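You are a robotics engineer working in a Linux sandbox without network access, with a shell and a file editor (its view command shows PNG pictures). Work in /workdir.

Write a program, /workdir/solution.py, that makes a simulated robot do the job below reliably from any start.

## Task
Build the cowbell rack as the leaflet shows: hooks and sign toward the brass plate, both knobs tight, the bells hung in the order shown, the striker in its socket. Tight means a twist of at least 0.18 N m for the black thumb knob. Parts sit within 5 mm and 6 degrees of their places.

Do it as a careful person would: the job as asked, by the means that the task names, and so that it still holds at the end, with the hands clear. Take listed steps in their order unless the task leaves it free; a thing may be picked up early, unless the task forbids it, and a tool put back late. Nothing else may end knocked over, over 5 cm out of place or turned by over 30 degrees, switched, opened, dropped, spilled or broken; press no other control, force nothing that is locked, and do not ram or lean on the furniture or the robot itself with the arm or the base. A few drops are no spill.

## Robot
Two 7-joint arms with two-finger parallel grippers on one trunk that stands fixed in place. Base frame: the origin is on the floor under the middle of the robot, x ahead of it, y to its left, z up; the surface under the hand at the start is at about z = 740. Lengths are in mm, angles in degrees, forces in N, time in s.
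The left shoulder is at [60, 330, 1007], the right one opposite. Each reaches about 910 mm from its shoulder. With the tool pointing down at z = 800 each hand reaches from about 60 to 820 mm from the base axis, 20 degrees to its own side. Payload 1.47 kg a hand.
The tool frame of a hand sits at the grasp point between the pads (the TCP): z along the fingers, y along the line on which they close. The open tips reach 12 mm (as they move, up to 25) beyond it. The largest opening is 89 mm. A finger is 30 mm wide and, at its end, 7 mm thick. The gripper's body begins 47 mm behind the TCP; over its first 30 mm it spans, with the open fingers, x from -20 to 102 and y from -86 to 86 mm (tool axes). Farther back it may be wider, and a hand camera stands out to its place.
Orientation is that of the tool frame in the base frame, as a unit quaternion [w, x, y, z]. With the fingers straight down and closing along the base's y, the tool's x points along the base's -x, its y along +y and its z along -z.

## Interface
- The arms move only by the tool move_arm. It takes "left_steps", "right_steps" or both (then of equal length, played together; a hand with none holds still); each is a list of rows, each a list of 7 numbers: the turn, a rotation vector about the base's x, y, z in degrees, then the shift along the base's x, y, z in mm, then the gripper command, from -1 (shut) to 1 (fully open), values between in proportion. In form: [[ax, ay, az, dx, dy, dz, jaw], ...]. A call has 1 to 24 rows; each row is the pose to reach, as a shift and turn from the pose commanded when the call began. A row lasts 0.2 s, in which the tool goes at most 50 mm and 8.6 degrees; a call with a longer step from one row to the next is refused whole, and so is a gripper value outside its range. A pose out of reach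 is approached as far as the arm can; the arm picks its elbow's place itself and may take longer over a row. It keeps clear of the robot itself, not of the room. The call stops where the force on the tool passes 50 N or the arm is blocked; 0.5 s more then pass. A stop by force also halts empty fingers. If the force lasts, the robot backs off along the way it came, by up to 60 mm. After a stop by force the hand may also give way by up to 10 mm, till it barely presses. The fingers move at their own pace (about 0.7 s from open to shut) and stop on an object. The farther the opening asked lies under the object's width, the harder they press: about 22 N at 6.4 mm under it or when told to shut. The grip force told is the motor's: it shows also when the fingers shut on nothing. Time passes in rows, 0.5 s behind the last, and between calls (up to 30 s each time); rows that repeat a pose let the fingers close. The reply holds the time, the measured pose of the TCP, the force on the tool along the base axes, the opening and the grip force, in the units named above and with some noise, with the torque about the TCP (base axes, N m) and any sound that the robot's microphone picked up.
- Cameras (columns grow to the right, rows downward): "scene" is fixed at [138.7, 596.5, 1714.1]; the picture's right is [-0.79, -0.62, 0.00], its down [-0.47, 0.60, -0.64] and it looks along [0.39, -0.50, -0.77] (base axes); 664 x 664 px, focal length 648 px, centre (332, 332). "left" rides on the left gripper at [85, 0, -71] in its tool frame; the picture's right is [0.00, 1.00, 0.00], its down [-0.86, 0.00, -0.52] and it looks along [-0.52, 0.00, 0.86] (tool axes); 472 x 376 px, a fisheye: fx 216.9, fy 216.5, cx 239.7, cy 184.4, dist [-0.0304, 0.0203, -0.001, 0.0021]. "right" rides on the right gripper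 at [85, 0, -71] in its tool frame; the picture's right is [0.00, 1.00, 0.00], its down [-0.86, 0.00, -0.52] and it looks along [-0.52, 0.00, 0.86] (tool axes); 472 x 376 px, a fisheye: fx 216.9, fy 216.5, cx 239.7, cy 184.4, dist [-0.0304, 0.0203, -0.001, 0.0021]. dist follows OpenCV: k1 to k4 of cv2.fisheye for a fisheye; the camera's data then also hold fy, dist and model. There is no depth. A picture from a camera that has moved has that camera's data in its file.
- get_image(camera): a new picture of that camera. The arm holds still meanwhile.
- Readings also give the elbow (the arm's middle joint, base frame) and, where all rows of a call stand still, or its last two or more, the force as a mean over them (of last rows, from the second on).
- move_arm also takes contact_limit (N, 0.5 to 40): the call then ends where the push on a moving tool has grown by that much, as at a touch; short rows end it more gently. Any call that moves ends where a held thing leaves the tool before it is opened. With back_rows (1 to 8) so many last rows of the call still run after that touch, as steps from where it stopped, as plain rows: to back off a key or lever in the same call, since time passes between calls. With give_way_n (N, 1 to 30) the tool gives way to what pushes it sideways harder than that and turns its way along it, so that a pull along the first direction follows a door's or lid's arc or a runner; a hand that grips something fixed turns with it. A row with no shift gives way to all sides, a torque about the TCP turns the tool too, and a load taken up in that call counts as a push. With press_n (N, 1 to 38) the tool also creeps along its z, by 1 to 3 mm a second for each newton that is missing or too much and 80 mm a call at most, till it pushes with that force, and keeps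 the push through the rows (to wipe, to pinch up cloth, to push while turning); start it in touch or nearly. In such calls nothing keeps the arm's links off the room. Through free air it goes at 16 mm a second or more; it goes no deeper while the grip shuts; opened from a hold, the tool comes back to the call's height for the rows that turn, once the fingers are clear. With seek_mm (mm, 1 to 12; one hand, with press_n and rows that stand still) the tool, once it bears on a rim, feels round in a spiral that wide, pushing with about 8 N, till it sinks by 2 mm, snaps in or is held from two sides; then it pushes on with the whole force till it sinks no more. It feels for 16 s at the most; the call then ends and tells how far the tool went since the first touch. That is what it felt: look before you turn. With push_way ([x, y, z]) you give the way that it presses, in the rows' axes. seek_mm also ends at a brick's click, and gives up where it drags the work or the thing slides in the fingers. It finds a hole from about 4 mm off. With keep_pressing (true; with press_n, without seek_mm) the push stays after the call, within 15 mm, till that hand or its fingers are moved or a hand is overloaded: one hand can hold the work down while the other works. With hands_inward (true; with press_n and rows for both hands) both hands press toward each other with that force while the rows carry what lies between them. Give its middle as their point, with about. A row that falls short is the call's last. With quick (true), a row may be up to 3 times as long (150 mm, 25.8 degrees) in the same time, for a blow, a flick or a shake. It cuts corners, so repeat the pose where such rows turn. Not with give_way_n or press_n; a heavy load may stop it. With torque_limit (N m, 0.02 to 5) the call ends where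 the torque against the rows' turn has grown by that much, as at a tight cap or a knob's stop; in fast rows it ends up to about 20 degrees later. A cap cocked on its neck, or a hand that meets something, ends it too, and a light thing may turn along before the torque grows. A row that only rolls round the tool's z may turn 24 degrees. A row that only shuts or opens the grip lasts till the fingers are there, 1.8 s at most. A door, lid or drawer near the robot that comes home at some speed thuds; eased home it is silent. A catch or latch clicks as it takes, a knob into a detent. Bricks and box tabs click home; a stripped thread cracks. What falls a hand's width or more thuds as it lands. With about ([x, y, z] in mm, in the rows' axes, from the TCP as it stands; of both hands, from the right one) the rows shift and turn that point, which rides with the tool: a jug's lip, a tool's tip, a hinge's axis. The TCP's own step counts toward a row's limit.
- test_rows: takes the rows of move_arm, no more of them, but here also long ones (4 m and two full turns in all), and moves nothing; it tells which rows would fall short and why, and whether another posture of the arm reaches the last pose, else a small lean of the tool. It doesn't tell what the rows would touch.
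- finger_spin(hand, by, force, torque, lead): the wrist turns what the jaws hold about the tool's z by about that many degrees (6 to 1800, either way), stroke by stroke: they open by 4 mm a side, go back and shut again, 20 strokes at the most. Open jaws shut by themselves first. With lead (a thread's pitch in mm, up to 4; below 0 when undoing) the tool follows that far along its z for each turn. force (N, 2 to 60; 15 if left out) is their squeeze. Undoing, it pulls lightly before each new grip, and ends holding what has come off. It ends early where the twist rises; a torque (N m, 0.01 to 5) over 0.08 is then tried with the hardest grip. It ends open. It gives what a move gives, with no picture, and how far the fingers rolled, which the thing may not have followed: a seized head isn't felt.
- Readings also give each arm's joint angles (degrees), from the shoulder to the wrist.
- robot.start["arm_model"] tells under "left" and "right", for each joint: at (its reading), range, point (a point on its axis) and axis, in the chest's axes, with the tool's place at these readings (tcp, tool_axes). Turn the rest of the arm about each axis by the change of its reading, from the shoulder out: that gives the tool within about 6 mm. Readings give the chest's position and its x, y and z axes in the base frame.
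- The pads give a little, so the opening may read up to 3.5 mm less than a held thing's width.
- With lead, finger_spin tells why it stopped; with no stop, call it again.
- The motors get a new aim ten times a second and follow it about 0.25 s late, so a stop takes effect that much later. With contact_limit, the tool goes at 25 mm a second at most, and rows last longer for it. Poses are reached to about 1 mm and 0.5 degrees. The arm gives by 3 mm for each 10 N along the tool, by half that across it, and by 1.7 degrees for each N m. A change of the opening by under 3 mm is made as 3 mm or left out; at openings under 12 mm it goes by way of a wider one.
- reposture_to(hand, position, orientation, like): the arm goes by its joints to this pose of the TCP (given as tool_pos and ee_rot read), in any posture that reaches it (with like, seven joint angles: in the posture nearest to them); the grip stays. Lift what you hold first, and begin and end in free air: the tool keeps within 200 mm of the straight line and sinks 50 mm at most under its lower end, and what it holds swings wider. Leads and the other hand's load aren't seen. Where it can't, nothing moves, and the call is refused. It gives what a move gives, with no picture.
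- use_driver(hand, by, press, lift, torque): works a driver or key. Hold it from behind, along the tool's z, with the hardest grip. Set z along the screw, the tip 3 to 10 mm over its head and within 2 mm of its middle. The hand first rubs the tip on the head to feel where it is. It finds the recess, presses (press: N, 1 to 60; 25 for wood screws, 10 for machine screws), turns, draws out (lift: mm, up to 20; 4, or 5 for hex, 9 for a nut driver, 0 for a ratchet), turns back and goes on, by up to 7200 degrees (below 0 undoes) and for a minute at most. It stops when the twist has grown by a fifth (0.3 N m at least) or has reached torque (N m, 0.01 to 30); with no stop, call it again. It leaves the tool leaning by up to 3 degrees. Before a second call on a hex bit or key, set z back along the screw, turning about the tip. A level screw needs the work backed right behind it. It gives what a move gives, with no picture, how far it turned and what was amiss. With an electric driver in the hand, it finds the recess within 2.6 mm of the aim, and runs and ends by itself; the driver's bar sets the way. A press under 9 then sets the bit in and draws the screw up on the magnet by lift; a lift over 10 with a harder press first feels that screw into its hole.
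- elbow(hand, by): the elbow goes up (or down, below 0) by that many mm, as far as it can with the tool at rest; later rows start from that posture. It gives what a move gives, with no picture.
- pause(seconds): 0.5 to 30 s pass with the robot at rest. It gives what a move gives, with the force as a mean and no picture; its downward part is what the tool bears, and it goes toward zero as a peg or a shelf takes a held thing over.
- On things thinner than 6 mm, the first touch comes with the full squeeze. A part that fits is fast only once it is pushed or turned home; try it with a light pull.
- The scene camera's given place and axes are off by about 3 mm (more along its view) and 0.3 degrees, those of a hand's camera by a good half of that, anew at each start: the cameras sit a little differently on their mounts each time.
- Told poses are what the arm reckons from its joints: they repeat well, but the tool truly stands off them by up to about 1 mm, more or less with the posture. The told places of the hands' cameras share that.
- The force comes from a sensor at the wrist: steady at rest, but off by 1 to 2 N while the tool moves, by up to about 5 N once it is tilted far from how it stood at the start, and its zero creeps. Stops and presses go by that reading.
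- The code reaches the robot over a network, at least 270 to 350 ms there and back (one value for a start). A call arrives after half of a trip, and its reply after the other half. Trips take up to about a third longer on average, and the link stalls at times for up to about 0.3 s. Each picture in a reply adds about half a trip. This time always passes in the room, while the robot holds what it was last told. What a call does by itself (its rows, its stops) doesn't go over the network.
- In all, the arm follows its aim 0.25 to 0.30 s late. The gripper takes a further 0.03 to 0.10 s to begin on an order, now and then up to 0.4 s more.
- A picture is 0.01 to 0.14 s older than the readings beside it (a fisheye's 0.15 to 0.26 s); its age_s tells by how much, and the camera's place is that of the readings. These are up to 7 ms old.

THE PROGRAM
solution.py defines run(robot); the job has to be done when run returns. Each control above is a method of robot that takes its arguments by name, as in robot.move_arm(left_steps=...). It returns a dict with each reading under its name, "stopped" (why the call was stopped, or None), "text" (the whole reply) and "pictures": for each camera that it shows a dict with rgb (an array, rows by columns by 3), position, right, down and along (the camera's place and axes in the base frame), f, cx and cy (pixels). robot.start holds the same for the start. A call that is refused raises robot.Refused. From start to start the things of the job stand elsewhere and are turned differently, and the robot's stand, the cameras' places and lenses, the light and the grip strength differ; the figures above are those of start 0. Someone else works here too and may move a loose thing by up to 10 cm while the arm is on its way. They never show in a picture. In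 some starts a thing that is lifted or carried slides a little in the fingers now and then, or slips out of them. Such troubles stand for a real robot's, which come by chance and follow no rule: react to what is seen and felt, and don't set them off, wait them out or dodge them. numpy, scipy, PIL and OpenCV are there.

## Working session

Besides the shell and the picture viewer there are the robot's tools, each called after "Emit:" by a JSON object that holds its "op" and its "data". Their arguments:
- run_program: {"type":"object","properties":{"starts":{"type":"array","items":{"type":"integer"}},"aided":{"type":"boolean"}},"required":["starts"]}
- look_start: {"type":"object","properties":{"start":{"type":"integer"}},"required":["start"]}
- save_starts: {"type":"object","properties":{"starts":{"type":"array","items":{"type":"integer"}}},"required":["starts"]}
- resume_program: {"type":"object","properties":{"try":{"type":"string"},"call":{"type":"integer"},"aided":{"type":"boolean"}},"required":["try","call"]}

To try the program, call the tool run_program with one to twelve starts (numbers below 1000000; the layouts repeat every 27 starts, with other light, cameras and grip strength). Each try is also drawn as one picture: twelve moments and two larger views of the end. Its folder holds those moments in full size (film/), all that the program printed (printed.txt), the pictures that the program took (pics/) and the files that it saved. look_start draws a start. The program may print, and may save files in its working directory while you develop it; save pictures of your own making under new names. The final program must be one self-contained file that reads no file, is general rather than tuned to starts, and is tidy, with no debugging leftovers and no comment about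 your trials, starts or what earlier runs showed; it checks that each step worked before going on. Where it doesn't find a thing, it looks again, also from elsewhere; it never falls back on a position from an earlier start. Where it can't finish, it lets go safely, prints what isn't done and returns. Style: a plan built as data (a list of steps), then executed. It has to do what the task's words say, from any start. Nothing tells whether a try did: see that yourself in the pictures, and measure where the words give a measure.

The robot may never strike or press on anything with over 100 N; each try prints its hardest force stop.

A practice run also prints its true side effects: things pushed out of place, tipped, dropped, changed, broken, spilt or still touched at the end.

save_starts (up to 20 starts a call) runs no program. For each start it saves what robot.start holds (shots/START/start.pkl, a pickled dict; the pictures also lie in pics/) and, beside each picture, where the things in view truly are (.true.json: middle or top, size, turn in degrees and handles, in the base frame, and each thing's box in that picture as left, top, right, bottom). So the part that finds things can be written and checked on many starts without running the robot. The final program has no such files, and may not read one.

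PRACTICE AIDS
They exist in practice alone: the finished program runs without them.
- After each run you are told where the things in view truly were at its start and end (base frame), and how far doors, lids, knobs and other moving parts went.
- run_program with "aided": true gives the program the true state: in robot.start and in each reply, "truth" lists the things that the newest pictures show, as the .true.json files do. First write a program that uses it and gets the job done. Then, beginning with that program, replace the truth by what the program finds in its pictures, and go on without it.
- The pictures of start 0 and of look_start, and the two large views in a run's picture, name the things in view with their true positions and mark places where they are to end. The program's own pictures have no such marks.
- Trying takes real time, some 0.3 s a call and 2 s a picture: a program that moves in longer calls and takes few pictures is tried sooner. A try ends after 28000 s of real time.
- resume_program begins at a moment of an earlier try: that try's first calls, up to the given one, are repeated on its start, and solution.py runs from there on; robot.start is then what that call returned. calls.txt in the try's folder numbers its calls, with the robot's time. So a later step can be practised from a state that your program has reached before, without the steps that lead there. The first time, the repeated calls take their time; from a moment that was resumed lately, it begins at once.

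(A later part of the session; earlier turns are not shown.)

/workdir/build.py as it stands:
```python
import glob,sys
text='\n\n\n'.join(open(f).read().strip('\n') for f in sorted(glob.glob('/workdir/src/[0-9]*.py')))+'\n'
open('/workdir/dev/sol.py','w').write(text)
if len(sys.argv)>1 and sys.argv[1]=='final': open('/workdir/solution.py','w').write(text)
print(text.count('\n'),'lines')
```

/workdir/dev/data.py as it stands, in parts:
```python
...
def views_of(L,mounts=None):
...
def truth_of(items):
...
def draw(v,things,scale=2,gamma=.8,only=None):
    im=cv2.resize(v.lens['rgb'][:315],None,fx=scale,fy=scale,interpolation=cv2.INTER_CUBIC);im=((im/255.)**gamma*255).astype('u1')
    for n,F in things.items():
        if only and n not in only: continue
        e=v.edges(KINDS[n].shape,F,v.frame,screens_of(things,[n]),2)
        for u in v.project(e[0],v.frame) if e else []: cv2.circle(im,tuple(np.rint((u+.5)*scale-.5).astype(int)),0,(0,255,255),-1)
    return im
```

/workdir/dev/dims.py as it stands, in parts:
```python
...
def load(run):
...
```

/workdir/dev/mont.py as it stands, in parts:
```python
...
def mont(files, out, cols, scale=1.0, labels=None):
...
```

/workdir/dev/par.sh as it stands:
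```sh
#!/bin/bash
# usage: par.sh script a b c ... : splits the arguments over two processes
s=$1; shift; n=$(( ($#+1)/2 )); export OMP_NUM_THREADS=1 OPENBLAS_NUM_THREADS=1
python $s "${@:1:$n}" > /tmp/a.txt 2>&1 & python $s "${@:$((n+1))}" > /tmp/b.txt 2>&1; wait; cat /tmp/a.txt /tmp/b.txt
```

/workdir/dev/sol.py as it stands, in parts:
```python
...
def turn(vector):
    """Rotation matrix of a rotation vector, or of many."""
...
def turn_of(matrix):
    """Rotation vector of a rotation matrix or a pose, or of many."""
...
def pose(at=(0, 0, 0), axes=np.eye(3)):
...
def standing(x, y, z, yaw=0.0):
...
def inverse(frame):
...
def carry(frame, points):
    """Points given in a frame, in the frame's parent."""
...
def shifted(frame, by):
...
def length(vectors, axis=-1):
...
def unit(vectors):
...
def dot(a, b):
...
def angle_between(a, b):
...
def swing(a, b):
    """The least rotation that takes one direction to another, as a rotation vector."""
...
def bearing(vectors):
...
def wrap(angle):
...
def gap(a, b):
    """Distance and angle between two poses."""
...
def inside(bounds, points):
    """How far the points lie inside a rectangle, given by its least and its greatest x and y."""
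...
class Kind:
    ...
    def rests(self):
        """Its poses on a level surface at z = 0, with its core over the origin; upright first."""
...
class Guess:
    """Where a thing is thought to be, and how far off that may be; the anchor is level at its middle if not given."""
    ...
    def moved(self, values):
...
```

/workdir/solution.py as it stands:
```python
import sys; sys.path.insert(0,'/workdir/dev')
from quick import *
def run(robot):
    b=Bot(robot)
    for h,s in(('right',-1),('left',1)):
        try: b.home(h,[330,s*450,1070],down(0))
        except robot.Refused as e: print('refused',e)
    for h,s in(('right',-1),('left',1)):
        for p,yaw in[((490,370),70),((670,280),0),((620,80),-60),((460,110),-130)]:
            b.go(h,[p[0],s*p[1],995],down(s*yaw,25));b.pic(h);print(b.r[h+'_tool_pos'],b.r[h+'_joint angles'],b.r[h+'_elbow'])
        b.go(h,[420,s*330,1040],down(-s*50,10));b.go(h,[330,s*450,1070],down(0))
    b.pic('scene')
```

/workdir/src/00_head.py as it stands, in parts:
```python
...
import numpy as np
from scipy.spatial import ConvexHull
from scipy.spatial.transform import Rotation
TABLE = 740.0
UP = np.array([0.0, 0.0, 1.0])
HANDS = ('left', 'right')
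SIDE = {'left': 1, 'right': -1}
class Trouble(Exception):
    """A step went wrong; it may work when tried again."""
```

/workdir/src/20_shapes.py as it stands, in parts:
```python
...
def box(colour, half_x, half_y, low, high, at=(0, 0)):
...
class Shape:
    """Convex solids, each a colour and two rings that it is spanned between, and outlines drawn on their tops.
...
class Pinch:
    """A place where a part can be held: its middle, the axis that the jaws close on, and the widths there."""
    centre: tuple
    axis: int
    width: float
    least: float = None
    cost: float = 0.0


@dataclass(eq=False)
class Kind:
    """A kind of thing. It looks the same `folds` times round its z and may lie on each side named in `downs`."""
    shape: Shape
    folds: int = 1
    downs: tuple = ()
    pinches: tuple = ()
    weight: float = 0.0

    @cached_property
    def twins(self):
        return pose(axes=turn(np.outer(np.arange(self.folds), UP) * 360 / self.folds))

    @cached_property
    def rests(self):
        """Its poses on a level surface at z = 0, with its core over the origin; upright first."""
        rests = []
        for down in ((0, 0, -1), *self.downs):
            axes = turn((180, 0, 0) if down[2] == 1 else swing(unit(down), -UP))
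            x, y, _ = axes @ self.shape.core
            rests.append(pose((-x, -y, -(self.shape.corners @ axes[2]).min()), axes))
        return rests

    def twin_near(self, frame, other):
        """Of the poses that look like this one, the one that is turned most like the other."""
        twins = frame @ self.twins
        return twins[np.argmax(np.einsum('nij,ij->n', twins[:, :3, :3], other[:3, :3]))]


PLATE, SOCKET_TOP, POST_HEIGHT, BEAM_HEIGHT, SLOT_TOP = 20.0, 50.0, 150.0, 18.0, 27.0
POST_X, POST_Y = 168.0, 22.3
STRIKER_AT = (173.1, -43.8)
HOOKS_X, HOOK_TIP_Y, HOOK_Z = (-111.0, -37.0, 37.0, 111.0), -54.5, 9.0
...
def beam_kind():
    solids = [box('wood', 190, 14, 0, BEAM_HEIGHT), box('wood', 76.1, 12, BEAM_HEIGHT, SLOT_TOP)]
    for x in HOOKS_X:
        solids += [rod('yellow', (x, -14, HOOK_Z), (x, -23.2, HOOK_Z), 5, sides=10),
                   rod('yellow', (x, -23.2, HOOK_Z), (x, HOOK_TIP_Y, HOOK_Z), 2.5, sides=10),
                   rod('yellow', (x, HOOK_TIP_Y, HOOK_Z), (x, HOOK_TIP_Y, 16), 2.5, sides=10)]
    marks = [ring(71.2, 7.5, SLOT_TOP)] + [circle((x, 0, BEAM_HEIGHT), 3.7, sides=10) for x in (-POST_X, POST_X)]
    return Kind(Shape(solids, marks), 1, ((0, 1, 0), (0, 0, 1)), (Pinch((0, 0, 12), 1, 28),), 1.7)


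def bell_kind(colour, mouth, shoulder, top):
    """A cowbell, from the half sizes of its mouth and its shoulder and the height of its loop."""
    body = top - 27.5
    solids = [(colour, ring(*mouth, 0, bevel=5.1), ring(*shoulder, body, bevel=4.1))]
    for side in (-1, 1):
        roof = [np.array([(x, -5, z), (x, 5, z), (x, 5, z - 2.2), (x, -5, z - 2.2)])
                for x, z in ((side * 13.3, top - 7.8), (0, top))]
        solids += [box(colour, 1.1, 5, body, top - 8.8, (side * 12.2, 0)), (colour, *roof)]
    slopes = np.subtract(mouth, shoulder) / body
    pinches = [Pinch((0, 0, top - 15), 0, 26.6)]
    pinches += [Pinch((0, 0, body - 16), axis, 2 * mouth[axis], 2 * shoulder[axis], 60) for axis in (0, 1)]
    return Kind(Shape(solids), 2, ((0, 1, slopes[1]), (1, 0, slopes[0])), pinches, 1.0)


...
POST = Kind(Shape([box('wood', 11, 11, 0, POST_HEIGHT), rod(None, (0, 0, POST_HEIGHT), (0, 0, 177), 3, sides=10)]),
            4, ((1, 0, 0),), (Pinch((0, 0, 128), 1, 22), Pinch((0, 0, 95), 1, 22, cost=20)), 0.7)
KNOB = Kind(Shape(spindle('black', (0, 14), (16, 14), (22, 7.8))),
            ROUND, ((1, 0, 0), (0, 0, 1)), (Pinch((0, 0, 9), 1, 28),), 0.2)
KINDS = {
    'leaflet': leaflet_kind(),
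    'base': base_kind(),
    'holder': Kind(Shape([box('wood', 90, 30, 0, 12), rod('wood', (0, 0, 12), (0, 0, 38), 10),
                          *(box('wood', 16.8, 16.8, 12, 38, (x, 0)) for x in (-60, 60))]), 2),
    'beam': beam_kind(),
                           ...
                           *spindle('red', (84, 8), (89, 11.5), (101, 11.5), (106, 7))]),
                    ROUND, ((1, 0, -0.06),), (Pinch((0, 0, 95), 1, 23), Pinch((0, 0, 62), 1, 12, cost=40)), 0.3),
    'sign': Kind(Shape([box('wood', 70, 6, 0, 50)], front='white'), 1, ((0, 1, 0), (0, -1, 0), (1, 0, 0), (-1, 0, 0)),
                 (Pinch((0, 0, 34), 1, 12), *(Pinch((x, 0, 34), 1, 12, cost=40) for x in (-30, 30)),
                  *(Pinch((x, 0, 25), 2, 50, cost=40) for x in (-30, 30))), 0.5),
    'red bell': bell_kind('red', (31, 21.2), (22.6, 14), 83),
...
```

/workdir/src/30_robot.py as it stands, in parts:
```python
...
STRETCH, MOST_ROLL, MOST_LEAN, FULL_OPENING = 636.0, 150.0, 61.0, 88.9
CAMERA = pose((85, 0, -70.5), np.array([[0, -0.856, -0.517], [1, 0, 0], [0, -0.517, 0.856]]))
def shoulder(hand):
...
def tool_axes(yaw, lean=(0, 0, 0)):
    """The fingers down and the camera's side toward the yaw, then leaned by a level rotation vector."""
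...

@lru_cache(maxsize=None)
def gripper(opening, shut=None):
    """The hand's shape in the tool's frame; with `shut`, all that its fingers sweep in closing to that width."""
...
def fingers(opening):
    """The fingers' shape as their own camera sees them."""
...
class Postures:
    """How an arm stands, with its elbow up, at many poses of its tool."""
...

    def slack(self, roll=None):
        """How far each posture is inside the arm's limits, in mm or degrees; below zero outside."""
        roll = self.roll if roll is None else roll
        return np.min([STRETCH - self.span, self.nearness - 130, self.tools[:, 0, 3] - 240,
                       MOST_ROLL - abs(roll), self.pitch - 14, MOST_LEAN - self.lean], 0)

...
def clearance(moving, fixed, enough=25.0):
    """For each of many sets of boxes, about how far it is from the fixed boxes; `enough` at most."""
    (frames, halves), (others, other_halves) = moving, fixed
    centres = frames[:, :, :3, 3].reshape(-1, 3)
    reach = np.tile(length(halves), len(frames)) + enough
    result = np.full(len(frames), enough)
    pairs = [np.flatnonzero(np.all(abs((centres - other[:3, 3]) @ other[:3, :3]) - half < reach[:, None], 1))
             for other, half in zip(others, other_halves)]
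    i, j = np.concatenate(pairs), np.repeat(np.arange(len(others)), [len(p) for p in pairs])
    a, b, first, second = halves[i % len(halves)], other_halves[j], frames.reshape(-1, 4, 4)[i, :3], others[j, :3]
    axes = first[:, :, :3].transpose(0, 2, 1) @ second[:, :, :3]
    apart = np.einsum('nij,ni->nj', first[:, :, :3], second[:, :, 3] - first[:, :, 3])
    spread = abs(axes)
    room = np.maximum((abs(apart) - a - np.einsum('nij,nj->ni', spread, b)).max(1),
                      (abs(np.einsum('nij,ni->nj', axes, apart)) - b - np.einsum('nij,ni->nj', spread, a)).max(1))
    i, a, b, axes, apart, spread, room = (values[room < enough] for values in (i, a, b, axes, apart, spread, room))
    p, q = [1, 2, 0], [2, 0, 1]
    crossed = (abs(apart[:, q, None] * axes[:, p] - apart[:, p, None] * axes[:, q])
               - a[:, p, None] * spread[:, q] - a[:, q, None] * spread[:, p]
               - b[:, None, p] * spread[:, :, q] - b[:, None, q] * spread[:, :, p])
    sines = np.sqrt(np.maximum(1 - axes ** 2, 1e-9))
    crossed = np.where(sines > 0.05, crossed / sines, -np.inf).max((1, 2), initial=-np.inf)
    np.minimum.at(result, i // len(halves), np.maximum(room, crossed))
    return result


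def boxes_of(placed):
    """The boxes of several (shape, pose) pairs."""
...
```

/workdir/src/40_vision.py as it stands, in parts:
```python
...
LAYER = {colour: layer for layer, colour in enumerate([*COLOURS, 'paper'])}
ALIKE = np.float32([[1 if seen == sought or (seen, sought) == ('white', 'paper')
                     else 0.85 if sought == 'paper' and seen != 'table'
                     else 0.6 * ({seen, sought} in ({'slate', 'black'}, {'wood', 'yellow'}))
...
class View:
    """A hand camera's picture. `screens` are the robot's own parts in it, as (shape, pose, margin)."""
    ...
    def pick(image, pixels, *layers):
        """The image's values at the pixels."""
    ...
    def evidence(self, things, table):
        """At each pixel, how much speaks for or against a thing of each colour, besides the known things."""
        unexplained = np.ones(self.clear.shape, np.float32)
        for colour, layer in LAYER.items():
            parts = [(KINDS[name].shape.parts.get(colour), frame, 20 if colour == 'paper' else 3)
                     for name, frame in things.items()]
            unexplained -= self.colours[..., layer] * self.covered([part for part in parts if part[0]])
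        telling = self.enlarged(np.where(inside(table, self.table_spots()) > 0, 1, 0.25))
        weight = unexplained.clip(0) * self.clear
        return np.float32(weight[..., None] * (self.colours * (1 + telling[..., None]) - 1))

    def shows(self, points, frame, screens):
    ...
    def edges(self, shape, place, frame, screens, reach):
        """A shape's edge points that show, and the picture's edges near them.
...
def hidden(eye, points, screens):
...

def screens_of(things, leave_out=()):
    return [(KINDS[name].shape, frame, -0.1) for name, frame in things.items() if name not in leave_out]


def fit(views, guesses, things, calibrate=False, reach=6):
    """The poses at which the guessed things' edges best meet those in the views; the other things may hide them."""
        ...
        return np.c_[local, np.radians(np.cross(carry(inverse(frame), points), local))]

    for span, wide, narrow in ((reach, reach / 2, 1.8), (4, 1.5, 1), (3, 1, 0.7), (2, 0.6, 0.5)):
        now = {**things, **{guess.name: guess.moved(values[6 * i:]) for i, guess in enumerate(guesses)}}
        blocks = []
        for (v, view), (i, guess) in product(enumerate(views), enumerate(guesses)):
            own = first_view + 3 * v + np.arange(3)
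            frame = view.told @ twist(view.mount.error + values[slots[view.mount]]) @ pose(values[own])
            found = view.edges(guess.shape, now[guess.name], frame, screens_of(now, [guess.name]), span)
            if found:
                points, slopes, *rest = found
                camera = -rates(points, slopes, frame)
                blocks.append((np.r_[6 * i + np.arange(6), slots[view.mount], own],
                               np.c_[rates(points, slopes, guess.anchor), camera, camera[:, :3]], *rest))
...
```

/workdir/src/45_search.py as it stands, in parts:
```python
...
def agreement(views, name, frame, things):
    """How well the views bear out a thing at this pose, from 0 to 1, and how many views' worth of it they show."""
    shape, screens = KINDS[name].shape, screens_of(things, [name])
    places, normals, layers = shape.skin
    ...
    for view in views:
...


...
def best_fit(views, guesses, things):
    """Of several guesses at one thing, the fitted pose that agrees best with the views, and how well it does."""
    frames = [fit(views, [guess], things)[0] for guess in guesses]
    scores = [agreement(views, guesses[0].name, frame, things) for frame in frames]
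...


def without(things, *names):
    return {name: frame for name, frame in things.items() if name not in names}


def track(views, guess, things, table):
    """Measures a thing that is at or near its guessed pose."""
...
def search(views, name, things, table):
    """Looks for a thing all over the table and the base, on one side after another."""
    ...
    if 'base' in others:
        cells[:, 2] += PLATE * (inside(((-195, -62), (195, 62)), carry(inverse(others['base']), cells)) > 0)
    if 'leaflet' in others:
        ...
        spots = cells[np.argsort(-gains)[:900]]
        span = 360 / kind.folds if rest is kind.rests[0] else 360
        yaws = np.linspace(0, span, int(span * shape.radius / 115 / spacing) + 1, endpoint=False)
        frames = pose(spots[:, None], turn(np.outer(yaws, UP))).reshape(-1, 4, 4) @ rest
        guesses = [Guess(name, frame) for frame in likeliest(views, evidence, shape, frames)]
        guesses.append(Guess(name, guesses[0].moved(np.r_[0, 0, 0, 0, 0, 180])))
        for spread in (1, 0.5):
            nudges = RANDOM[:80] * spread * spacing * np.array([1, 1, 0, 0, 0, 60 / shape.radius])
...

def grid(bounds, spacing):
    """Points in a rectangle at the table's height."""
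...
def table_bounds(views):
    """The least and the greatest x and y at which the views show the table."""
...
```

```bash
cd /workdir && python - <<'E'
s=open('src/45_search.py').read()
s=s.replace('''        span = 360 / kind.folds if rest is kind.rests[0] else 360
        yaws = np.linspace(0, span, int(span * shape.radius / 115 / spacing) + 1, endpoint=False)
''','''        low, high = (-135, -45) if name == 'leaflet' else (0, 360 / kind.folds if rest is kind.rests[0] else 360)
        yaws = np.arange(low, high, 115 * spacing / shape.radius)
''')
s=s.replace('''        guesses.append(Guess(name, guesses[0].moved(np.r_[0, 0, 0, 0, 0, 180])))
''','''        if name != 'leaflet':
            guesses.append(Guess(name, guesses[0].moved(np.r_[0, 0, 0, 0, 0, 180])))
''')
open('src/45_search.py','w').write(s)
E
python build.py; cat > dev/t_lf.py <<'E'
from data import *
FT=pickle.load(open('/workdir/v/fits14.pkl','rb'));ims=[]
for s in (1,10):
    L=pickle.load(open(f'/workdir/runs/014_start{s}/log.pkl','rb'));V=views_of(L)
    F=search(V,'leaflet',{},table_bounds(V))[0];print(F[:3,3],turn_of(F),[t for c,r in L for t in r['truth'] if 'leaflet' in t['name']][:1])
    for i in(1,2,5,6): ims.append(draw(V[i],{'leaflet':F},1))
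mont(ims,'/workdir/v/a.png',4,.8)
E
python dev/t_lf.py
```

```text
801 lines
[1040.19  -49.65  740.06] [  -0.01    0.01 -104.17] []
[973.32 -46.66 739.89] [  0.15   0.02 -86.3 ] [{'name': 'bell rack leaflet', 'centre': [975.0, -65.0, 873.0], 'size': [420.0, 193.0, 265.0], 'yaw': -86.0, 'tilt': 0, 'foot_top_z': [740.0, 1005.0]}]
```

View /workdir/v/a.png

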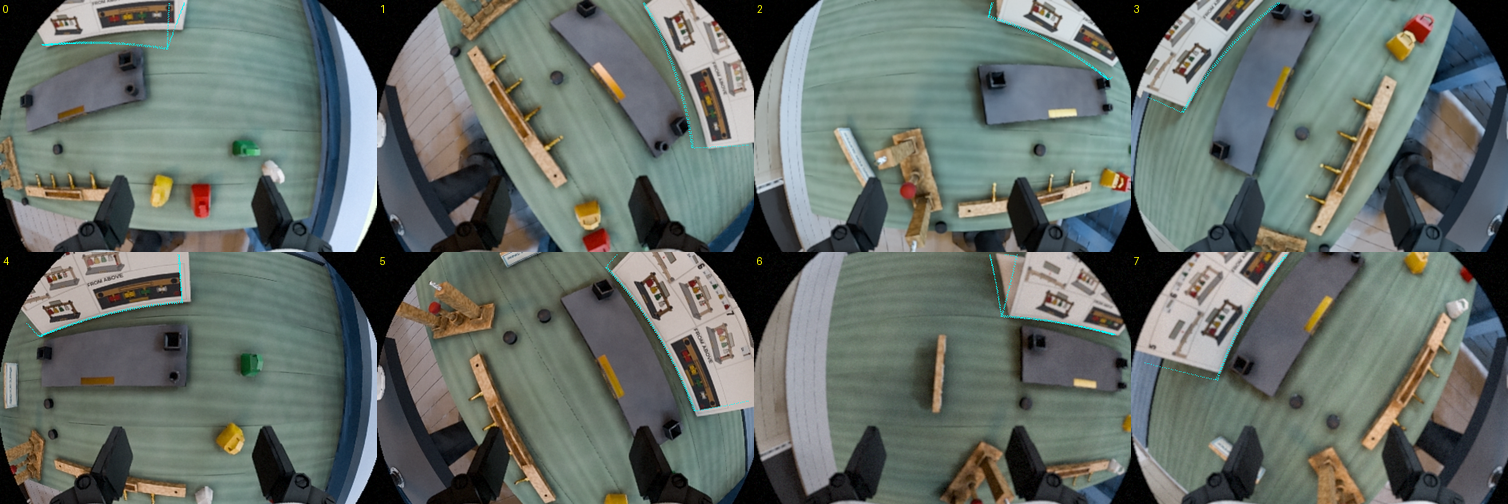

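```bash
cd /workdir && python - <<'E'
s=open('src/40_vision.py').read()
s=s.replace("0.85 if sought == 'paper'","0.95 if sought == 'paper'")
s=s.replace("""        weight = unexplained.clip(0) * self.clear
        return np.float32(weight[..., None] * (self.colours * (1 + telling[..., None]) - 1))
""","""        gains = self.colours * (1 + telling[..., None]) - 1 - self.colours[..., [LAYER['table']]]
        return np.float32(gains * (unexplained.clip(0) * self.clear)[..., None])
""")
open('src/40_vision.py','w').write(s)
s=open('src/45_search.py').read()
s=s.replace("fit(views, [guess], things)[0] for guess","fit(views, [guess], things, reach=5 + guess.shape.radius // 40)[0] for guess")
open('src/45_search.py','w').write(s)
E
python build.py; dev/par.sh dev/t_search.py {0..11}
```

```text
801 lines
0 12 [ 382. -603. 1093.  673.] lea:0.72 bas:0.69 hol:0.69 bea:0.77 fir:0.82 sec:0.81 str:0.75 sig:0.85 red:0.85 yel:0.84 gre:0.78 whi:0.73 fir:0.85 sec:0.81
1 12 [ 477. -603. 1183.  673.] lea:0.23 bas:0.67 hol:0.65 bea:0.74 fir:0.80 sec:0.80 str:0.76 sig:0.79 red:0.77 yel:0.79 gre:0.77 whi:0.72 fir:0.78 sec:0.74
2 14 [ 377. -708. 1098.  578.] lea:0.69 bas:0.65 hol:0.66 bea:0.70 fir:0.73 sec:0.78 str:0.74 sig:0.69 red:0.79 yel:0.79 gre:0.72 whi:0.57 fir:0.76 sec:0.72
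3 13 [ 377. -708. 1093.  578.] lea:0.77 bas:0.73 hol:0.70 bea:0.75 fir:0.85 sec:0.84 str:0.75 sig:0.80 red:0.85 yel:0.78 gre:0.81 whi:0.72 fir:0.82 sec:0.81
4 14 [ 382. -653. 1093.  628.] lea:0.66 bas:0.60 hol:0.64 bea:0.73 fir:0.77 sec:0.79 str:0.80 sig:0.82 red:0.86 yel:0.82 gre:0.78 whi:0.75 fir:0.80 sec:0.74
5 13 [ 382. -613. 1098.  678.] lea:0.79 bas:0.64 hol:0.67 bea:0.76 fir:0.80 sec:0.82 str:0.74 sig:0.85 red:0.81 yel:0.78 gre:0.81 whi:0.67 fir:0.79 sec:0.76
6 13 [ 332. -558. 1043.  723.] lea:0.81 bas:0.72 hol:0.63 bea:0.77 fir:0.79 sec:0.81 str:0.71 sig:0.88 red:0.80 yel:0.80 gre:0.80 whi:0.71 fir:0.75 sec:0.80
7 12 [ 432. -658. 1143.  628.] lea:0.74 bas:0.71 hol:0.65 bea:0.75 fir:0.80 sec:0.75 str:0.78 sig:0.82 red:0.80 yel:0.79 gre:0.81 whi:0.74 fir:0.80 sec:0.74
8 12 [ 332. -703. 1048.  578.] lea:0.72 bas:0.63 hol:0.66 bea:0.75 fir:0.83 sec:0.76 str:0.77 sig:0.82 red:0.87 yel:0.80 gre:0.81 whi:0.73 fir:0.74 sec:0.70
9 13 [ 377. -558. 1098.  723.] lea:0.71 bas:0.68 hol:0.66 bea:0.78 fir:0.78 sec:0.72 str:0.75 sig:0.89 red:0.84 yel:0.82 gre:0.82 whi:0.76 fir:0.79 sec:0.80
10 13 [ 382. -708. 1093.  573.] lea:0.76 bas:0.69 hol:0.62 bea:0.76 fir:0.76 sec:0.70 str:0.77 sig:0.76 red:0.80 yel:0.82 gre:0.77 whi:0.72 fir:0.76 sec:0.76
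11 14 [ 382. -758. 1093.  523.] lea:0.74 bas:0.62 hol:0.63 bea:0.70 fir:0.78 sec:0.72 str:0.77 sig:0.83 red:0.79 yel:0.80 gre:0.77 whi:0.74 fir:0.76 sec:0.70
```

```bash
cd /workdir
cat dev/hand0.py; head -c 1500 runs/013_start14/calls.txt; ls runs/013_start14; python - <<'E'
import pickle
L=pickle.load(open('/workdir/runs/014_start0/log.pkl','rb'))
r=L[0][1];print({k:(v if k not in('pictures','truth') else '...') for k,v in r.items()})
E
```

```text
from geo import *
import pickle
def quat2R(q): return Rotation.from_quat([q[1],q[2],q[3],q[0]]).as_matrix()
def down(yaw,tilt=0):
    c,s=np.cos(np.radians(yaw)),np.sin(np.radians(yaw))
    return np.array([[c,s,0],[s,-c,0],[0,0,-1.]])@turn((0,tilt,0))
class Bot:
    def __init__(s,robot):
        s.robot=robot;s.r=robot.start;s.jaw={'left':1,'right':1};s.log=[];s.truth=robot.start.get('truth')
        for h in s.jaw:
            if s.r[h+'_grasp_force']>5: s.jaw[h]=-1
            else: s.jaw[h]=min(1,s.r[h+'_grip_width']/44.4-1)
    def T(s,h): return pose(s.r[h+'_tool_pos'],quat2R(s.r[h+'_ee_rot']))
    def say(s,h,t=""):
        if not t and not s.r["stopped"]: return
        r=s.r;print(t,h,'t',r['t'],r[h+'_tool_pos'],'F',r[h+'_wrist_force'],'M',r[h+'_torque'],'w',r[h+'_grip_width'],r[h+'_grasp_force'],'J7',r[h+'_joint angles'][6],(r["stopped"] or "")[:70],{k:v for k,v in r.items() if not k.startswith(("left","right","chest","stopped")) and k not in('t','text','stopped','pictures','truth')} or '')
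    def rows(s,h,rows,tag='',**k):
        s.r=s.robot.move_arm(**{h+'_steps':[[float(x) for x in r] for r in rows]},**k);s.say(h,tag);return s.r
    def by(s,h,d,w=(0,0,0),v=40,hold=3,tag='',**k):
        d=np.array(d,float);w=np.array(w,float)
        n=int(max(1,np.ceil(np.linalg.norm(d)/v),np.ceil(np.linalg.norm(w)/8)))
        if n>20:
            s.by(h,d/2,w/2,v,0,tag,**k); return s.by(h,d/2,w/2,v,hold,tag,**k)
        return s.rows(h,[[*(w*min(i+1,n)/n),*(d*min(i+1,n)/n),s.jaw[h]] for i in range(n+hold)],tag,**k)
    def go(s,h,p,R=None,fine=False,**k):
        for it in range(3 if fine else 1):
            T=s.T(h);d=np.array(p)-T[:3,3];w=turn_of(R@T[:3,:3].T) if R is not None else np.zeros(3)
            if it and np.linalg.norm(d)<.35 and np.linalg.norm(w)<.2: break
            s.by(h,d,w,**k)
    def grip(s,h,w):
        s.jaw[h]=float(np.clip(w/44.45-1,-1,1));return s.rows(h,[[0]*6+[s.jaw[h]]]*3,'grip')
    def pic(s,c):
        r=s.robot.get_image(camera=c);s.log.append((c,{**s.r,**r}));s.truth=r.get('truth');pickle.dump(s.log,open('log.pkl','wb'));return r
    def tell(s,name):
        for t in s.truth:
            if name in t['name']: print('  TRUTH',t['name'],t['centre'],t['yaw'],t['tilt'],t['foot_top_z'],{k:v for k,v in t.items() if k not in('name','centre','yaw','tilt','foot_top_z','size')})
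    def home(s,h,p,R):
        q=Rotation.from_matrix(R).as_quat();sy=330 if h=='left' else -330
        az=np.degrees(np.arctan2(p[1]-sy,p[0]-60));yaw=np.degrees(np.arctan2(R[0,1],-R[1,1]))
        sg=-1 if h=='left' else 1
        s.r=s.robot.reposture_to(hand=h,position=[float(x) for x in p],orientation=[q[3],*q[:3]],like=[sg*az,10,0,95,0,75,-sg*wrap(yaw-az)]);s.say(h,'home');print(s.r[h+'_joint angles'])
1 3.5 s reposture_to
2 7.8 s reposture_to
3 10.4 s move_arm
4 10.8 s get_image
5 14.2 s move_arm
6 14.5 s get_image
7 17.9 s move_arm
8 18.3 s get_image
9 21.7 s move_arm
10 23.9 s move_arm
11 24.3 s get_image
12 28.3 s move_arm
13 28.6 s get_image
14 31.6 s move_arm
15 34.9 s move_arm
16 35.2 s get_image
17 38.6 s move_arm
18 38.9 s get_image
19 42.3 s move_arm
20 42.7 s get_image
21 46.1 s move_arm
22 48.1 s move_arm
23 51.1 s move_arm
24 53.0 s move_arm
25 54.6 s move_arm
26 56.3 s move_arm
27 57.9 s move_arm
28 60.0 s move_arm
29 60.3 s get_image
30 62.7 s move_arm
31 64.3 s move_arm
32 66.0 s move_arm
33 67.6 s move_arm
34 68.0 s get_image
35 72.0 s move_arm
36 72.3 s get_image
37 89.9 s move_arm
38 90.2 s get_image
39 92.9 s move_arm
40 94.9 s move_arm
41 95.3 s get_image
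42 96.9 s move_arm
43 98.9 s move_arm
44 100.8 s move_arm
45 102.4 s move_arm
46 104.0 s move_arm
47 105.9 s move_arm
48 107.9 s move_arm
49 108.3 s get_image
50 111.5 s move_arm
51 113.9 s move_arm
52 115.6 s move_arm
53 117.2 s move_arm
54 118.9 s move_arm
55 119.2 s get_image
56 121.7 s move_arm
57 122.0 s get_image
58 141.2 s move_arm
59 141.5 s get_image
60 143.8 s move_arm
61 145.8 s move_arm
62 148.5 s move_arm
63 152.3 s move_arm
64 155.2 s move_arm
65 156.6 s move_arm
66 156.9 s get_image
67 159.0 s move_arm
68 159.3 s get_image
69 161.1 s move_arm
70 161.5 s get_image
71 165.3 s move_arm
72 166.7 s move_arm
73 167.1 s get_image
74 168.9 s move_arm
75 169.2 s get_image
76 171.2 s move_arm
77 1calls.txt
film
film.png
log.pkl
pics
printed.txt
solution.py
{'stopped': None, 'text': 'taken', 't': 10.9, 'left_tool_pos': [330.1, 450.1, 1069.9], 'left_ee_rot': [0.0, 1.0, 0.0, 0.001], 'left_wrist_force': [-0.3, 0.0, -0.2], 'left_mean force': [-0.3, -0.1, -0.09], 'left_torque': [0.0, -0.04, 0.0], 'left_grip_width': 88.9, 'left_grasp_force': 0.1, 'left_joint angles': [-22.4, -35.9, -1.1, 131.9, -0.6, 84.0, -23.2], 'left_elbow': [-60.2, 282.0, 1275.0], 'right_tool_pos': [490.2, -369.7, 994.8], 'right_ee_rot': [0.126, 0.802, -0.557, 0.177], 'right_wrist_force': [0.8, -0.6, 0.3], 'right_mean force': [0.97, -0.58, 0.36], 'right_torque': [0.1, 0.13, -0.03], 'right_grip_width': 88.9, 'right_grasp_force': 0.0, 'right_joint angles': [-44.4, -20.0, 45.7, 131.3, -11.6, 54.9, 76.1], 'right_elbow': [38.9, -256.9, 1294.9], "right joints allow a turn about the tool's z of": [150.0, -260.0], 'chest position': [-0.1, 0.2, 1006.8], 'chest axes': [[1.0, 0.0, 0.0], [0.0, 1.0, 0.0], [0.0, 0.0, 1.0]], 'truth': '...', 'pictures': '...', 'taken': ''}
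```

```bash
cd /workdir && python - <<'E'
s=open('src/20_shapes.py').read()
s=s.replace('''    """A kind of thing. It looks the same `folds` times round its z and may lie on each side named in `downs`."""
    shape: Shape
    folds: int = 1
    downs: tuple = ()
    pinches: tuple = ()
    weight: float = 0.0
''','''    """A kind of thing that looks the same `folds` times round its z.

    It stands upright or lies on a side named in `downs`, and may be put down in the first `stands` of these ways.
    """
    shape: Shape
    folds: int = 1
    downs: tuple = ()
    pinches: tuple = ()
    stands: int = 1
''')
s=s.replace('''    least: float = None
    cost: float = 0.0
''','''    cost: float = 0.0
    taper: float = 0.0

    @property
    def opening(self):
        return round(self.width + 18)
''')
s=s.replace('''the axis that the jaws close on, and the widths there."""''','''the axis that the jaws close on, and the width there."""''')
s=s.replace("(Pinch((0, 0, 12), 1, 28),), 1.7)","(Pinch((0, 0, 10), 1, 28),))")
s=s.replace("2 * mouth[axis], 2 * shoulder[axis], 60) for","2 * mouth[axis], 80, 2 * slopes[axis] * body) for").replace("pinches, 1.0)","pinches)")
s=s.replace("Pinch((0, 0, 95), 1, 22, cost=20)), 0.7)","Pinch((0, 0, 95), 1, 22, 20)))")
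s=s.replace("(Pinch((0, 0, 9), 1, 28),), 0.2)","(Pinch((0, 0, 9), 1, 28),), 3)")
s=s.replace("Pinch((0, 0, 62), 1, 12, cost=40)), 0.3)","Pinch((0, 0, 62), 1, 12, 40)))")
s=s.replace("((0, 1, 0), (0, -1, 0), (1, 0, 0), (-1, 0, 0))","((1, 0, 0), (-1, 0, 0), (0, 1, 0), (0, -1, 0))")
s=s.replace("1, 12, cost=40) for x","1, 12, 30) for x").replace("2, 50, cost=40) for x in (-30, 30))), 0.5)","2, 50, 40) for x in (-30, 30))), 3)")
open('src/20_shapes.py','w').write(s)
s=open('src/30_robot.py').read()
s=s.replace('''@lru_cache(maxsize=None)
def gripper(''','''def stance_of(hand, tool):
    """A pose of the tool as x, y, z, yaw and lean; the yaw counts on from where the wrist is untwisted."""
    lean = swing(-UP, tool[:3, 2])
    wound = bearing(tool[:3, 3] - shoulder(hand)) + Postures(hand, tool[None]).roll[0]
    return np.r_[tool[:3, 3], wound + wrap(bearing(turn(-lean) @ tool[:3, 0]) - wound), lean[:2]]


def tools_at(stances):
    return pose(stances[..., :3], tool_axes(stances[..., 3], stances[..., [4, 5, 5]] * (1, 1, 0)))


def backed(tools, by):
    """Poses of the tool, drawn back along the fingers."""
    return shifted(tools, -tools[..., :3, 2] * np.asarray(by)[..., None])


@lru_cache(maxsize=None)
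def gripper(''')
s=s.replace('''    def slack(self, roll=None):
        """How far each posture is inside the arm's limits, in mm or degrees; below zero outside."""
        roll = self.roll if roll is None else roll
''','''    def slack(self):
        """How far each posture is inside the arm's limits, in mm or degrees; below zero outside."""
''').replace("MOST_ROLL - abs(roll)","MOST_ROLL - abs(self.roll)")
s=s.replace("    result = np.full(len(frames), enough)","    result = np.full(len(frames), float(enough))")
open('src/30_robot.py','w').write(s)
E
cat > src/50_planning.py <<'E'
# ---------------------------------------------------------------------------------------------------- planning

PARK = {hand: pose((330, 450 * SIDE[hand], 1070), tool_axes(0)) for hand in HANDS}
WAY_ROOM, WAY_HEIGHT, RELAY_COST = 18.0, TABLE + 95, 130.0
STANCE_SCALE = np.array([1, 1, 1, 2.5, 3, 3])

# Where on the pads a pinch may lie, along the tool's x and z, and what that costs.
PAD_SPOTS = ((0, 10, 0), (0, 17.5, 8), (-7, 17.5, 25), (7, 17.5, 25), (-9, 21, 60), (9, 21, 60))


@dataclass(eq=False)
class Grasp:
    """A way to hold a thing: the tool's pose in its frame, and how far the fingers must back off to clear it."""
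    frame: np.ndarray
    pinch: Pinch
    back: float
    cost: float = 0.0


@dataclass(eq=False)
class Station:
    """A pose at which a thing is taken or left, and the shifts by which it comes clear of there."""
    frame: np.ndarray
    way: np.ndarray
    cost: float = 0.0
    most_lean: float = MOST_LEAN


@dataclass(eq=False)
class Leg:
    """One carry, between poses of the thing that are twins of the stations'."""
    hand: str
    grasp: Grasp
    start: np.ndarray
    end: np.ndarray
    target: Station


@lru_cache(maxsize=None)
def grasps_of(kind):
    grasps, boxes = [], kind.shape.boxes
    for pinch in kind.pinches:
        options = []
        for side, angle, (aside, depth, cost) in product((1, -1), range(0, 360, 10), PAD_SPOTS):
            y = side * np.eye(3)[pinch.axis]
            z = turn(angle * y) @ np.roll(y, 1)
            frame = pose(pinch.centre, np.c_[np.cross(y, z), y, z]) @ pose((-aside, 0, -depth))
            points = carry(inverse(frame), kind.shape.edges[0])
            back = 37 - points[abs(points[:, 0]) < 28, 2].min(initial=0)
            options.append(Grasp(frame, pinch, back, pinch.cost + cost))
        frames, halves = gripper(pinch.opening, pinch.width + 6).boxes
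        room = clearance((np.array([grasp.frame for grasp in options])[:, None] @ frames, halves), boxes)
        grasps += [grasp for grasp, free in zip(options, room > 2.5) if free and grasp.back < 125]
    return grasps


def cheapest_chain(costs, grasp_costs, station_costs, targets):
    """The cheapest carries from the first station to a target, as (from, to, grasp), and their cost."""
    best, chains = np.r_[0, np.full(len(costs) - 1, np.inf)], [[]] * len(costs)
    for _ in range(4):
        taken = best[:, None] + costs
        origins, totals = taken.argmin(0), taken.min(0) + grasp_costs + costs + station_costs[:, None]
        chains = [chains[origins[g]] + [(origins[g], to, g)] if totals[to, g] < best[to] else chains[to]
                  for to, g in enumerate(totals.argmin(1))]
        best = np.minimum(best, totals.min(1))
    end = 1 + np.argmin(best[1:1 + targets])
    return chains[end], best[end]


class Scene:
    """The things' poses and the table's bounds, and what a hand can do among them while the other is parked."""

    def __init__(self, things, table):
        self.things, self.table = things, table
        self.random = np.random.default_rng(0)

    def obstacles(self, hand, *leave_out):
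        middle, (depth, width) = self.table.mean(0), np.ptp(self.table, axis=0) / 2
        room = [box(None, depth + 10, width + 10, TABLE - 60, TABLE, middle)]
        room += [box(None, depth + 150, 50, TABLE, TABLE + 300, middle + (0, side * (width + 80))) for side in (-1, 1)]
        room += [box(None, 90, 90, TABLE, TABLE + 300, shoulder(arm)) for arm in HANDS]
        things = [(KINDS[name].shape, frame) for name, frame in without(self.things, *leave_out).items()]
        frames, halves = boxes_of([(Shape(room), np.eye(4)), *things])
        idle = HANDS[hand == 'left']
        arm, arm_halves = Postures(idle, PARK[idle][None]).boxes(gripper(FULL_OPENING))
        return np.concatenate([frames, arm[0]]), np.concatenate([halves, arm_halves + 25])

    def grasp_costs(self, hand, name, grasps, station, check=True):
        """What each grasp costs at a station, with the twin that suits it best; `check` looks for collisions too."""
        tools = (station.frame @ KINDS[name].twins)[:, None] @ np.array([grasp.frame for grasp in grasps])
        costs = np.full(tools.shape[:2], np.inf)
        twin, index = np.nonzero(-tools[..., 2, 2] > np.cos(np.radians(station.most_lean)))
        tools, backs = tools[twin, index], np.array([grasp.back for grasp in grasps])[index]
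        stops = np.stack([tools, backed(tools, backs), *(shifted(tools, shift) for shift in station.way)])
        postures = Postures(hand, stops.reshape(-1, 4, 4))
        strain = np.where(postures.slack() > 0, postures.strain(), np.inf).reshape(stops.shape[:2]).max(0)
        obstacles = self.obstacles(hand, name) if check else None
        for pinch in KINDS[name].pinches if check else ():
            chosen = np.isfinite(strain) & np.array([grasp.pinch is pinch for grasp in grasps])[index]
            shape = gripper(pinch.opening, pinch.width)
            room = clearance(Postures(hand, stops[:, chosen].reshape(-1, 4, 4)).boxes(shape), obstacles, 14)
            room = room.reshape(len(stops), -1).min(0)
            strain[chosen] += np.where(room > 2, 2.5 * (14 - room), np.inf)
        costs[twin, index] = strain
        return costs.min(0), costs.argmin(0)

    def carry_plan(self, name, source, targets, hold=None, doubt=0.0):
        """The first leg of the best way to bring a thing to a target, if need be by putting it down in between.

        `hold` is the hand and the grasp, if it is held already; `doubt` shuffles the choice after a failure.
        """
        kind = KINDS[name]
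        grasps = grasps_of(kind) + ([hold[1]] if hold else [])
        own = np.tile([grasp.cost for grasp in grasps], 2) + self.random.uniform(0, doubt, 2 * len(grasps))
        stations, known, checked = [source, *targets], {}, set()
        if hold:
            for arm, hand in enumerate(HANDS):
                held = (np.arange(len(grasps)) == len(grasps) - 1) & (hand == hold[0])
                known[0, arm] = np.where(held, 0, np.inf), np.zeros(len(grasps), int)
            checked = set(known)
        for relayed in (False, True):
            stations += self.relays(name) if relayed else []
            for i, arm in product(range(len(stations)), range(2)):
                if (i, arm) not in known:
                    known[i, arm] = self.grasp_costs(HANDS[arm], name, grasps, stations[i], False)
            extra = np.array([station.cost for station in stations]) + self.random.uniform(0, doubt, len(stations))
            while True:
                costs = np.array([np.r_[known[i, 0][0], known[i, 1][0]] for i in range(len(stations))])
                chain, total = cheapest_chain(costs, own, extra, len(targets))
                unchecked = {(i, g // len(grasps)) for *ends, g in chain for i in ends} - checked
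                for i, arm in unchecked:
                    known[i, arm] = self.grasp_costs(HANDS[arm], name, grasps, stations[i])
                checked |= unchecked
                if not unchecked:
                    break
            if chain and (relayed or total < RELAY_COST + 60):
                arm, g = divmod(chain[0][2], len(grasps))
                ends = [stations[i].frame @ kind.twins[known[i, arm][1][g]] for i in chain[0][:2]]
                return Leg(HANDS[arm], grasps[g], *ends, stations[chain[0][1]])
        raise Trouble(f'no hand can bring the {name} to its place')

    def relays(self, name, keep_out=None):
        """Good places to put a thing down at, on the table or on the base, but not on the points to keep out of."""
        kind, cells = KINDS[name], grid(self.table, 5)
        size = len(np.unique(cells[:, 1])), len(np.unique(cells[:, 0]))
        solids = [carry(frame, np.vstack(rings)) for other, frame in without(self.things, name).items()
                  for _, *rings in KINDS[other].shape.solids] + ([] if keep_out is None else [keep_out])
        levels = {TABLE: inside(self.table, cells) > 20}
        if keep_out is None and 'base' in self.things:
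            levels[TABLE + PLATE - 0.8] = inside(PLATE_BOUNDS, carry(inverse(self.things['base']), cells)) > 0
        rooms = []
        for level, free in levels.items():
            free = np.uint8(free).reshape(size)
            for solid in solids:
                if solid[:, 2].max() > level + 0.6:
                    cv2.fillConvexPoly(free, cv2.convexHull(np.int32(np.rint((solid[:, :2] - self.table[0]) / 5))), 0)
            rooms.append(5 * cv2.distanceTransform(free, cv2.DIST_L2, 5))
        spots = np.concatenate([cells[::3] * (1, 1, 0) + level * UP for level in levels])
        far = [(length((spots - shoulder(hand))[:, :2]) - 600).clip(0) for hand in HANDS]
        near = 0.03 * length(spots - self.things[name][:3, 3]) + 0.3 * (450 - spots[:, 0]).clip(0)
        stations = []
        for rest in kind.rests[:kind.stands]:
            for yaw in np.arange(0, 360 / kind.folds if abs(rest[2, 2]) > 0.99 else 360, 30 - 15 * (name == 'beam')):
                frame = standing(0, 0, 0, yaw) @ rest
                outline = carry(frame, kind.shape.edges[0][::len(kind.shape.edges[0]) // 60])
                pixels = (cells[::3, None, :2] + outline[:, :2] - self.table[0]) / 5
                room = np.concatenate([View.pick(image, pixels).min(1) for image in rooms])
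                crowded = np.where(room > 12, (55 - room).clip(0), np.inf)
                for best in {np.argmin(crowded + near + 0.4 * reach) for reach in (*far, sum(far))}:
                    if np.isfinite(crowded[best]):
                        stations.append(Station(shifted(frame, spots[best]), 30 * UP[None], RELAY_COST + crowded[best]))
        return stations

    def route(self, hand, start, goal, opening, held=None, grip=None):
        """Stances by way of which the tool goes from one pose to another, up first and clear of everything."""
        obstacles, shape = self.obstacles(hand, held), gripper(opening)
        load = held and boxes_of([(KINDS[held].shape, grip)])
        ends = np.array([stance_of(hand, start), stance_of(hand, goal)])

        def margins(stances):
            postures = Postures(hand, tools_at(stances))
            frames, halves = boxes = postures.boxes(shape, load)
            lowest = (frames[..., 2, 3] - dot(abs(frames[..., 2, :3]), halves)).min(1)
            return np.c_[clearance(boxes, obstacles) - WAY_ROOM, postures.slack(), lowest - WAY_HEIGHT]

        def free(stances):
            away = (stances[:, None] - ends) * STANCE_SCALE
            gains = np.dstack([0.15 * length(away), 0.05 * length(away), 2 * length(away[..., :2]).clip(35) - 70])
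            return np.all(margins(stances) >= (at_ends - 2 + gains).min(1).clip(None, 0), 1)

        at_ends = margins(ends)
        raised = [np.r_[end[:3] + rise * UP + inward * unit((shoulder(hand) - end[:3]) * (1, 1, 0)), end[3:]]
                  for end in ends for rise in (35, 70, 120, 190) for inward in (0, 30)]
        for count, spread in ((30, 0.6), (90, 1.2)):
            loose = ends[0] + self.random.uniform(0, 1, (6 * count, 1)) * (ends[1] - ends[0])
            loose += self.random.normal(size=loose.shape) * spread * np.array([100, 100, 0, 50, 15, 15])
            loose[:, 2] = self.random.uniform(WAY_HEIGHT, 1150, len(loose))
            nodes = np.vstack([raised, loose])
            nodes = np.vstack([ends, nodes[free(nodes)][:count + len(raised)]])
            lengths, tried = length((nodes[:, None] - nodes) * STANCE_SCALE) + 60, set()
            while True:
                before = dijkstra(lengths, indices=1, return_predecessors=True)[1]
                path = [0]
                while path[-1] > 1 or len(path) == 1:
                    path.append(before[path[-1]])
                if path[-1] < 0:
                    break
                for a, b in set(zip(path, path[1:])) - tried:
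                    tried.add((a, b))
                    if not free(np.linspace(nodes[a], nodes[b], int(lengths[a, b] / 10))).all():
                        lengths[a, b] = lengths[b, a] = np.inf
                if np.isfinite(lengths[path[:-1], path[1:]]).all():
                    return nodes[path]
        raise Trouble(f'the {hand} hand finds no clear way')

    def vantages(self, point, distance, tools, seen_from, subject=None):
        """Hands and poses, best first, from which a camera sees a point well and not as it was seen before."""
        leans = [(0, 0, 0), *(turn(way * UP)[:, 0] * lean for way in range(0, 360, 45) for lean in (20, 40))]
        axes = np.array([tool_axes(yaw, lean) for yaw in range(0, 360, 20) for lean in leans])
        sights, options = axes @ CAMERA[:3, 2], []
        for (hand, tool), span in product(tools.items(), (distance, 1.3 * distance, 1.7 * distance)):
            eyes = point - span * sights
            postures = Postures(hand, pose(eyes - axes @ CAMERA[:3, 3], axes))
            costs = (0.4 * postures.strain() + abs(angle_between(sights, -UP) - 35) + 60 * span / distance
                     + 0.06 * length(postures.tools[:, :3, 3] - tool[:3, 3]) + 0.1 * length(turn_of(axes @ tool[:3, :3].T))
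                     + sum(2 * (55 - angle_between(eyes - point, eye - point)).clip(0) for eye in seen_from)
                     + 25 * (gap(tool, PARK[hand])[0] < 5)
                     + 150 * hidden(point, eyes, screens_of(without(self.things, subject))))
            fine = (postures.slack() > 8) & (postures.tools[:, 2, 3] > TABLE + 70)
            fine &= clearance(postures.boxes(gripper(FULL_OPENING)), self.obstacles(hand)) >= 25
            options += [(cost, hand, frame) for cost, frame in zip(costs[fine], postures.tools[fine])]
        return [option[1:] for option in sorted(options, key=lambda option: option[0])]
E
python - <<'E'
s=open('/workdir/src/20_shapes.py').read()
s=s.replace("POST_X, POST_Y = 168.0, 22.3\n","PLATE_BOUNDS = np.array([(-195, -62), (195, 62)])\nPOST_X, POST_Y = 168.0, 22.3\n")
open('/workdir/src/20_shapes.py','w').write(s)
s=open('/workdir/src/45_search.py').read()
s=s.replace("inside(((-195, -62), (195, 62)),","inside(PLATE_BOUNDS,")
s=s.replace('''def without(things, *names):
    return {name: frame for name, frame in things.items() if name not in names}


''','')
s=s.replace("shape, screens = KINDS[name].shape, screens_of(things, [name])","shape, screens = KINDS[name].shape, screens_of(without(things, name))")
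open('/workdir/src/45_search.py','w').write(s)
s=open('/workdir/src/40_vision.py').read()
s=s.replace('''def screens_of(things, leave_out=()):
    return [(KINDS[name].shape, frame, -0.1) for name, frame in things.items() if name not in leave_out]
''','''def screens_of(things):
    return [(KINDS[name].shape, frame, -0.1) for name, frame in things.items()]


def without(things, *names):
    return {name: frame for name, frame in things.items() if name not in names}
''').replace("screens_of(now, [guess.name])","screens_of(without(now, guess.name))")
open('/workdir/src/40_vision.py','w').write(s)
s=open('/workdir/dev/data.py').read()
s=s.replace("screens_of(things,[n])","screens_of(without(things,n))")
open('/workdir/dev/data.py','w').write(s)
s=open('/workdir/src/00_head.py').read()
s=s.replace("from scipy.spatial import ConvexHull","from scipy.sparse.csgraph import dijkstra\nfrom scipy.spatial import ConvexHull")
open('/workdir/src/00_head.py','w').write(s)
E
cat > src/80_plan.py <<'E'
# ---------------------------------------------------------------------------------------------------- the plan

@dataclass(eq=False)
class Step:
    """A part, its place on the part that bears it, the shifts that lead away from there, and how it is fixed."""
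    part: str
    bearer: str
    place: tuple
    way: tuple
    fixing: str = 'seat'

    def station(self, things):
        bearer = things[self.bearer]
        return Station(bearer @ pose(self.place), np.array(self.way, float) @ bearer[:3, :3].T,
                       most_lean=4 if self.fixing == 'screw' else MOST_LEAN)


def hanging(bell, hook):
    top = KINDS[bell].shape.corners[:, 2].max()
    return Step(bell, 'beam', (HOOKS_X[hook], -37, 15.5 - top), ((0, 0, 13), (0, -42, 13)), 'hang')


PLAN = [
    Step('first post', 'base', (-POST_X, POST_Y, PLATE), ((0, 0, 48),)),
    Step('second post', 'base', (POST_X, POST_Y, PLATE), ((0, 0, 48),)),
    Step('beam', 'base', (0, POST_Y, PLATE + POST_HEIGHT), ((0, 0, 42),)),
    Step('first knob', 'beam', (-POST_X, 0, BEAM_HEIGHT), ((0, 0, 32),), 'screw'),
    Step('second knob', 'beam', (POST_X, 0, BEAM_HEIGHT), ((0, 0, 32),), 'screw'),
    Step('sign', 'beam', (0, 0, BEAM_HEIGHT), ((0, 0, 26),)),
    hanging('red bell', 0),
    hanging('yellow bell', 1),
    hanging('green bell', 2),
    hanging('white bell', 3),
    Step('striker', 'base', (*STRIKER_AT, PLATE), ((0, 0, 46),)),
]
E
python build.py; cat >> dev/data.py <<'E'
import glob
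def layout(s):
    items=[]
    for f in sorted(glob.glob(f'/workdir/shots/{s}/**/*.true.json',recursive=True)+glob.glob(f'/workdir/shots/{s+27}/**/*.true.json',recursive=True)*0):
        j=json.load(open(f));items+=j if isinstance(j,list) else j.get('things',[])
    return truth_of(items)
E
cat > dev/t_lay.py <<'E'
from data import *
for s in range(27):
    T=layout(s);print(s,[k for k in KINDS if k not in T],T['base'][:2,3],round(turn_of(T['base'])[2]))
print({n:len(grasps_of(k)) for n,k in KINDS.items()})
E
python dev/t_lay.py
```

```text
1096 lines
0 ['leaflet'] [676.  18.] -76
1 ['leaflet'] [818.  14.] -82
2 ['leaflet'] [658. -39.] -81
3 [] [671. -38.] 102
4 ['leaflet'] [ 729. -169.] -96
5 ['leaflet'] [684. -34.] -106
6 [] [587. 128.] -88
7 [] [ 649. -126.] -89
8 ['leaflet'] [ 707. -161.] -83
9 ['leaflet'] [717.  77.] -70
10 ['leaflet'] [774. -77.] -92
11 ['leaflet'] [678. -92.] 74
12 ['leaflet'] [661.   8.] -107
13 ['leaflet'] [643.  54.] -93
14 ['leaflet'] [602.   8.] -92
15 ['leaflet'] [684.  12.] -82
16 ['leaflet'] [617.  76.] -91
17 ['leaflet'] [ 707. -245.] -100
18 ['leaflet'] [653.  16.] 107
19 ['leaflet'] [ 713. -138.] -88
20 ['leaflet'] [650.  60.] 95
21 ['leaflet'] [ 699. -150.] 69
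22 ['leaflet'] [684.  71.] -91
23 ['leaflet'] [625.  87.] -87
24 ['leaflet'] [691.  43.] -94
25 ['leaflet'] [681.  -1.] -97
26 ['leaflet'] [681.   4.] 90
{'leaflet': 0, 'base': 0, 'holder': 0, 'beam': 172, 'first post': 598, 'second post': 598, 'striker': 518, 'sign': 1530, 'red bell': 950, 'yellow bell': 958, 'green bell': 958, 'white bell': 958, 'first knob': 432, 'second knob': 432}
```

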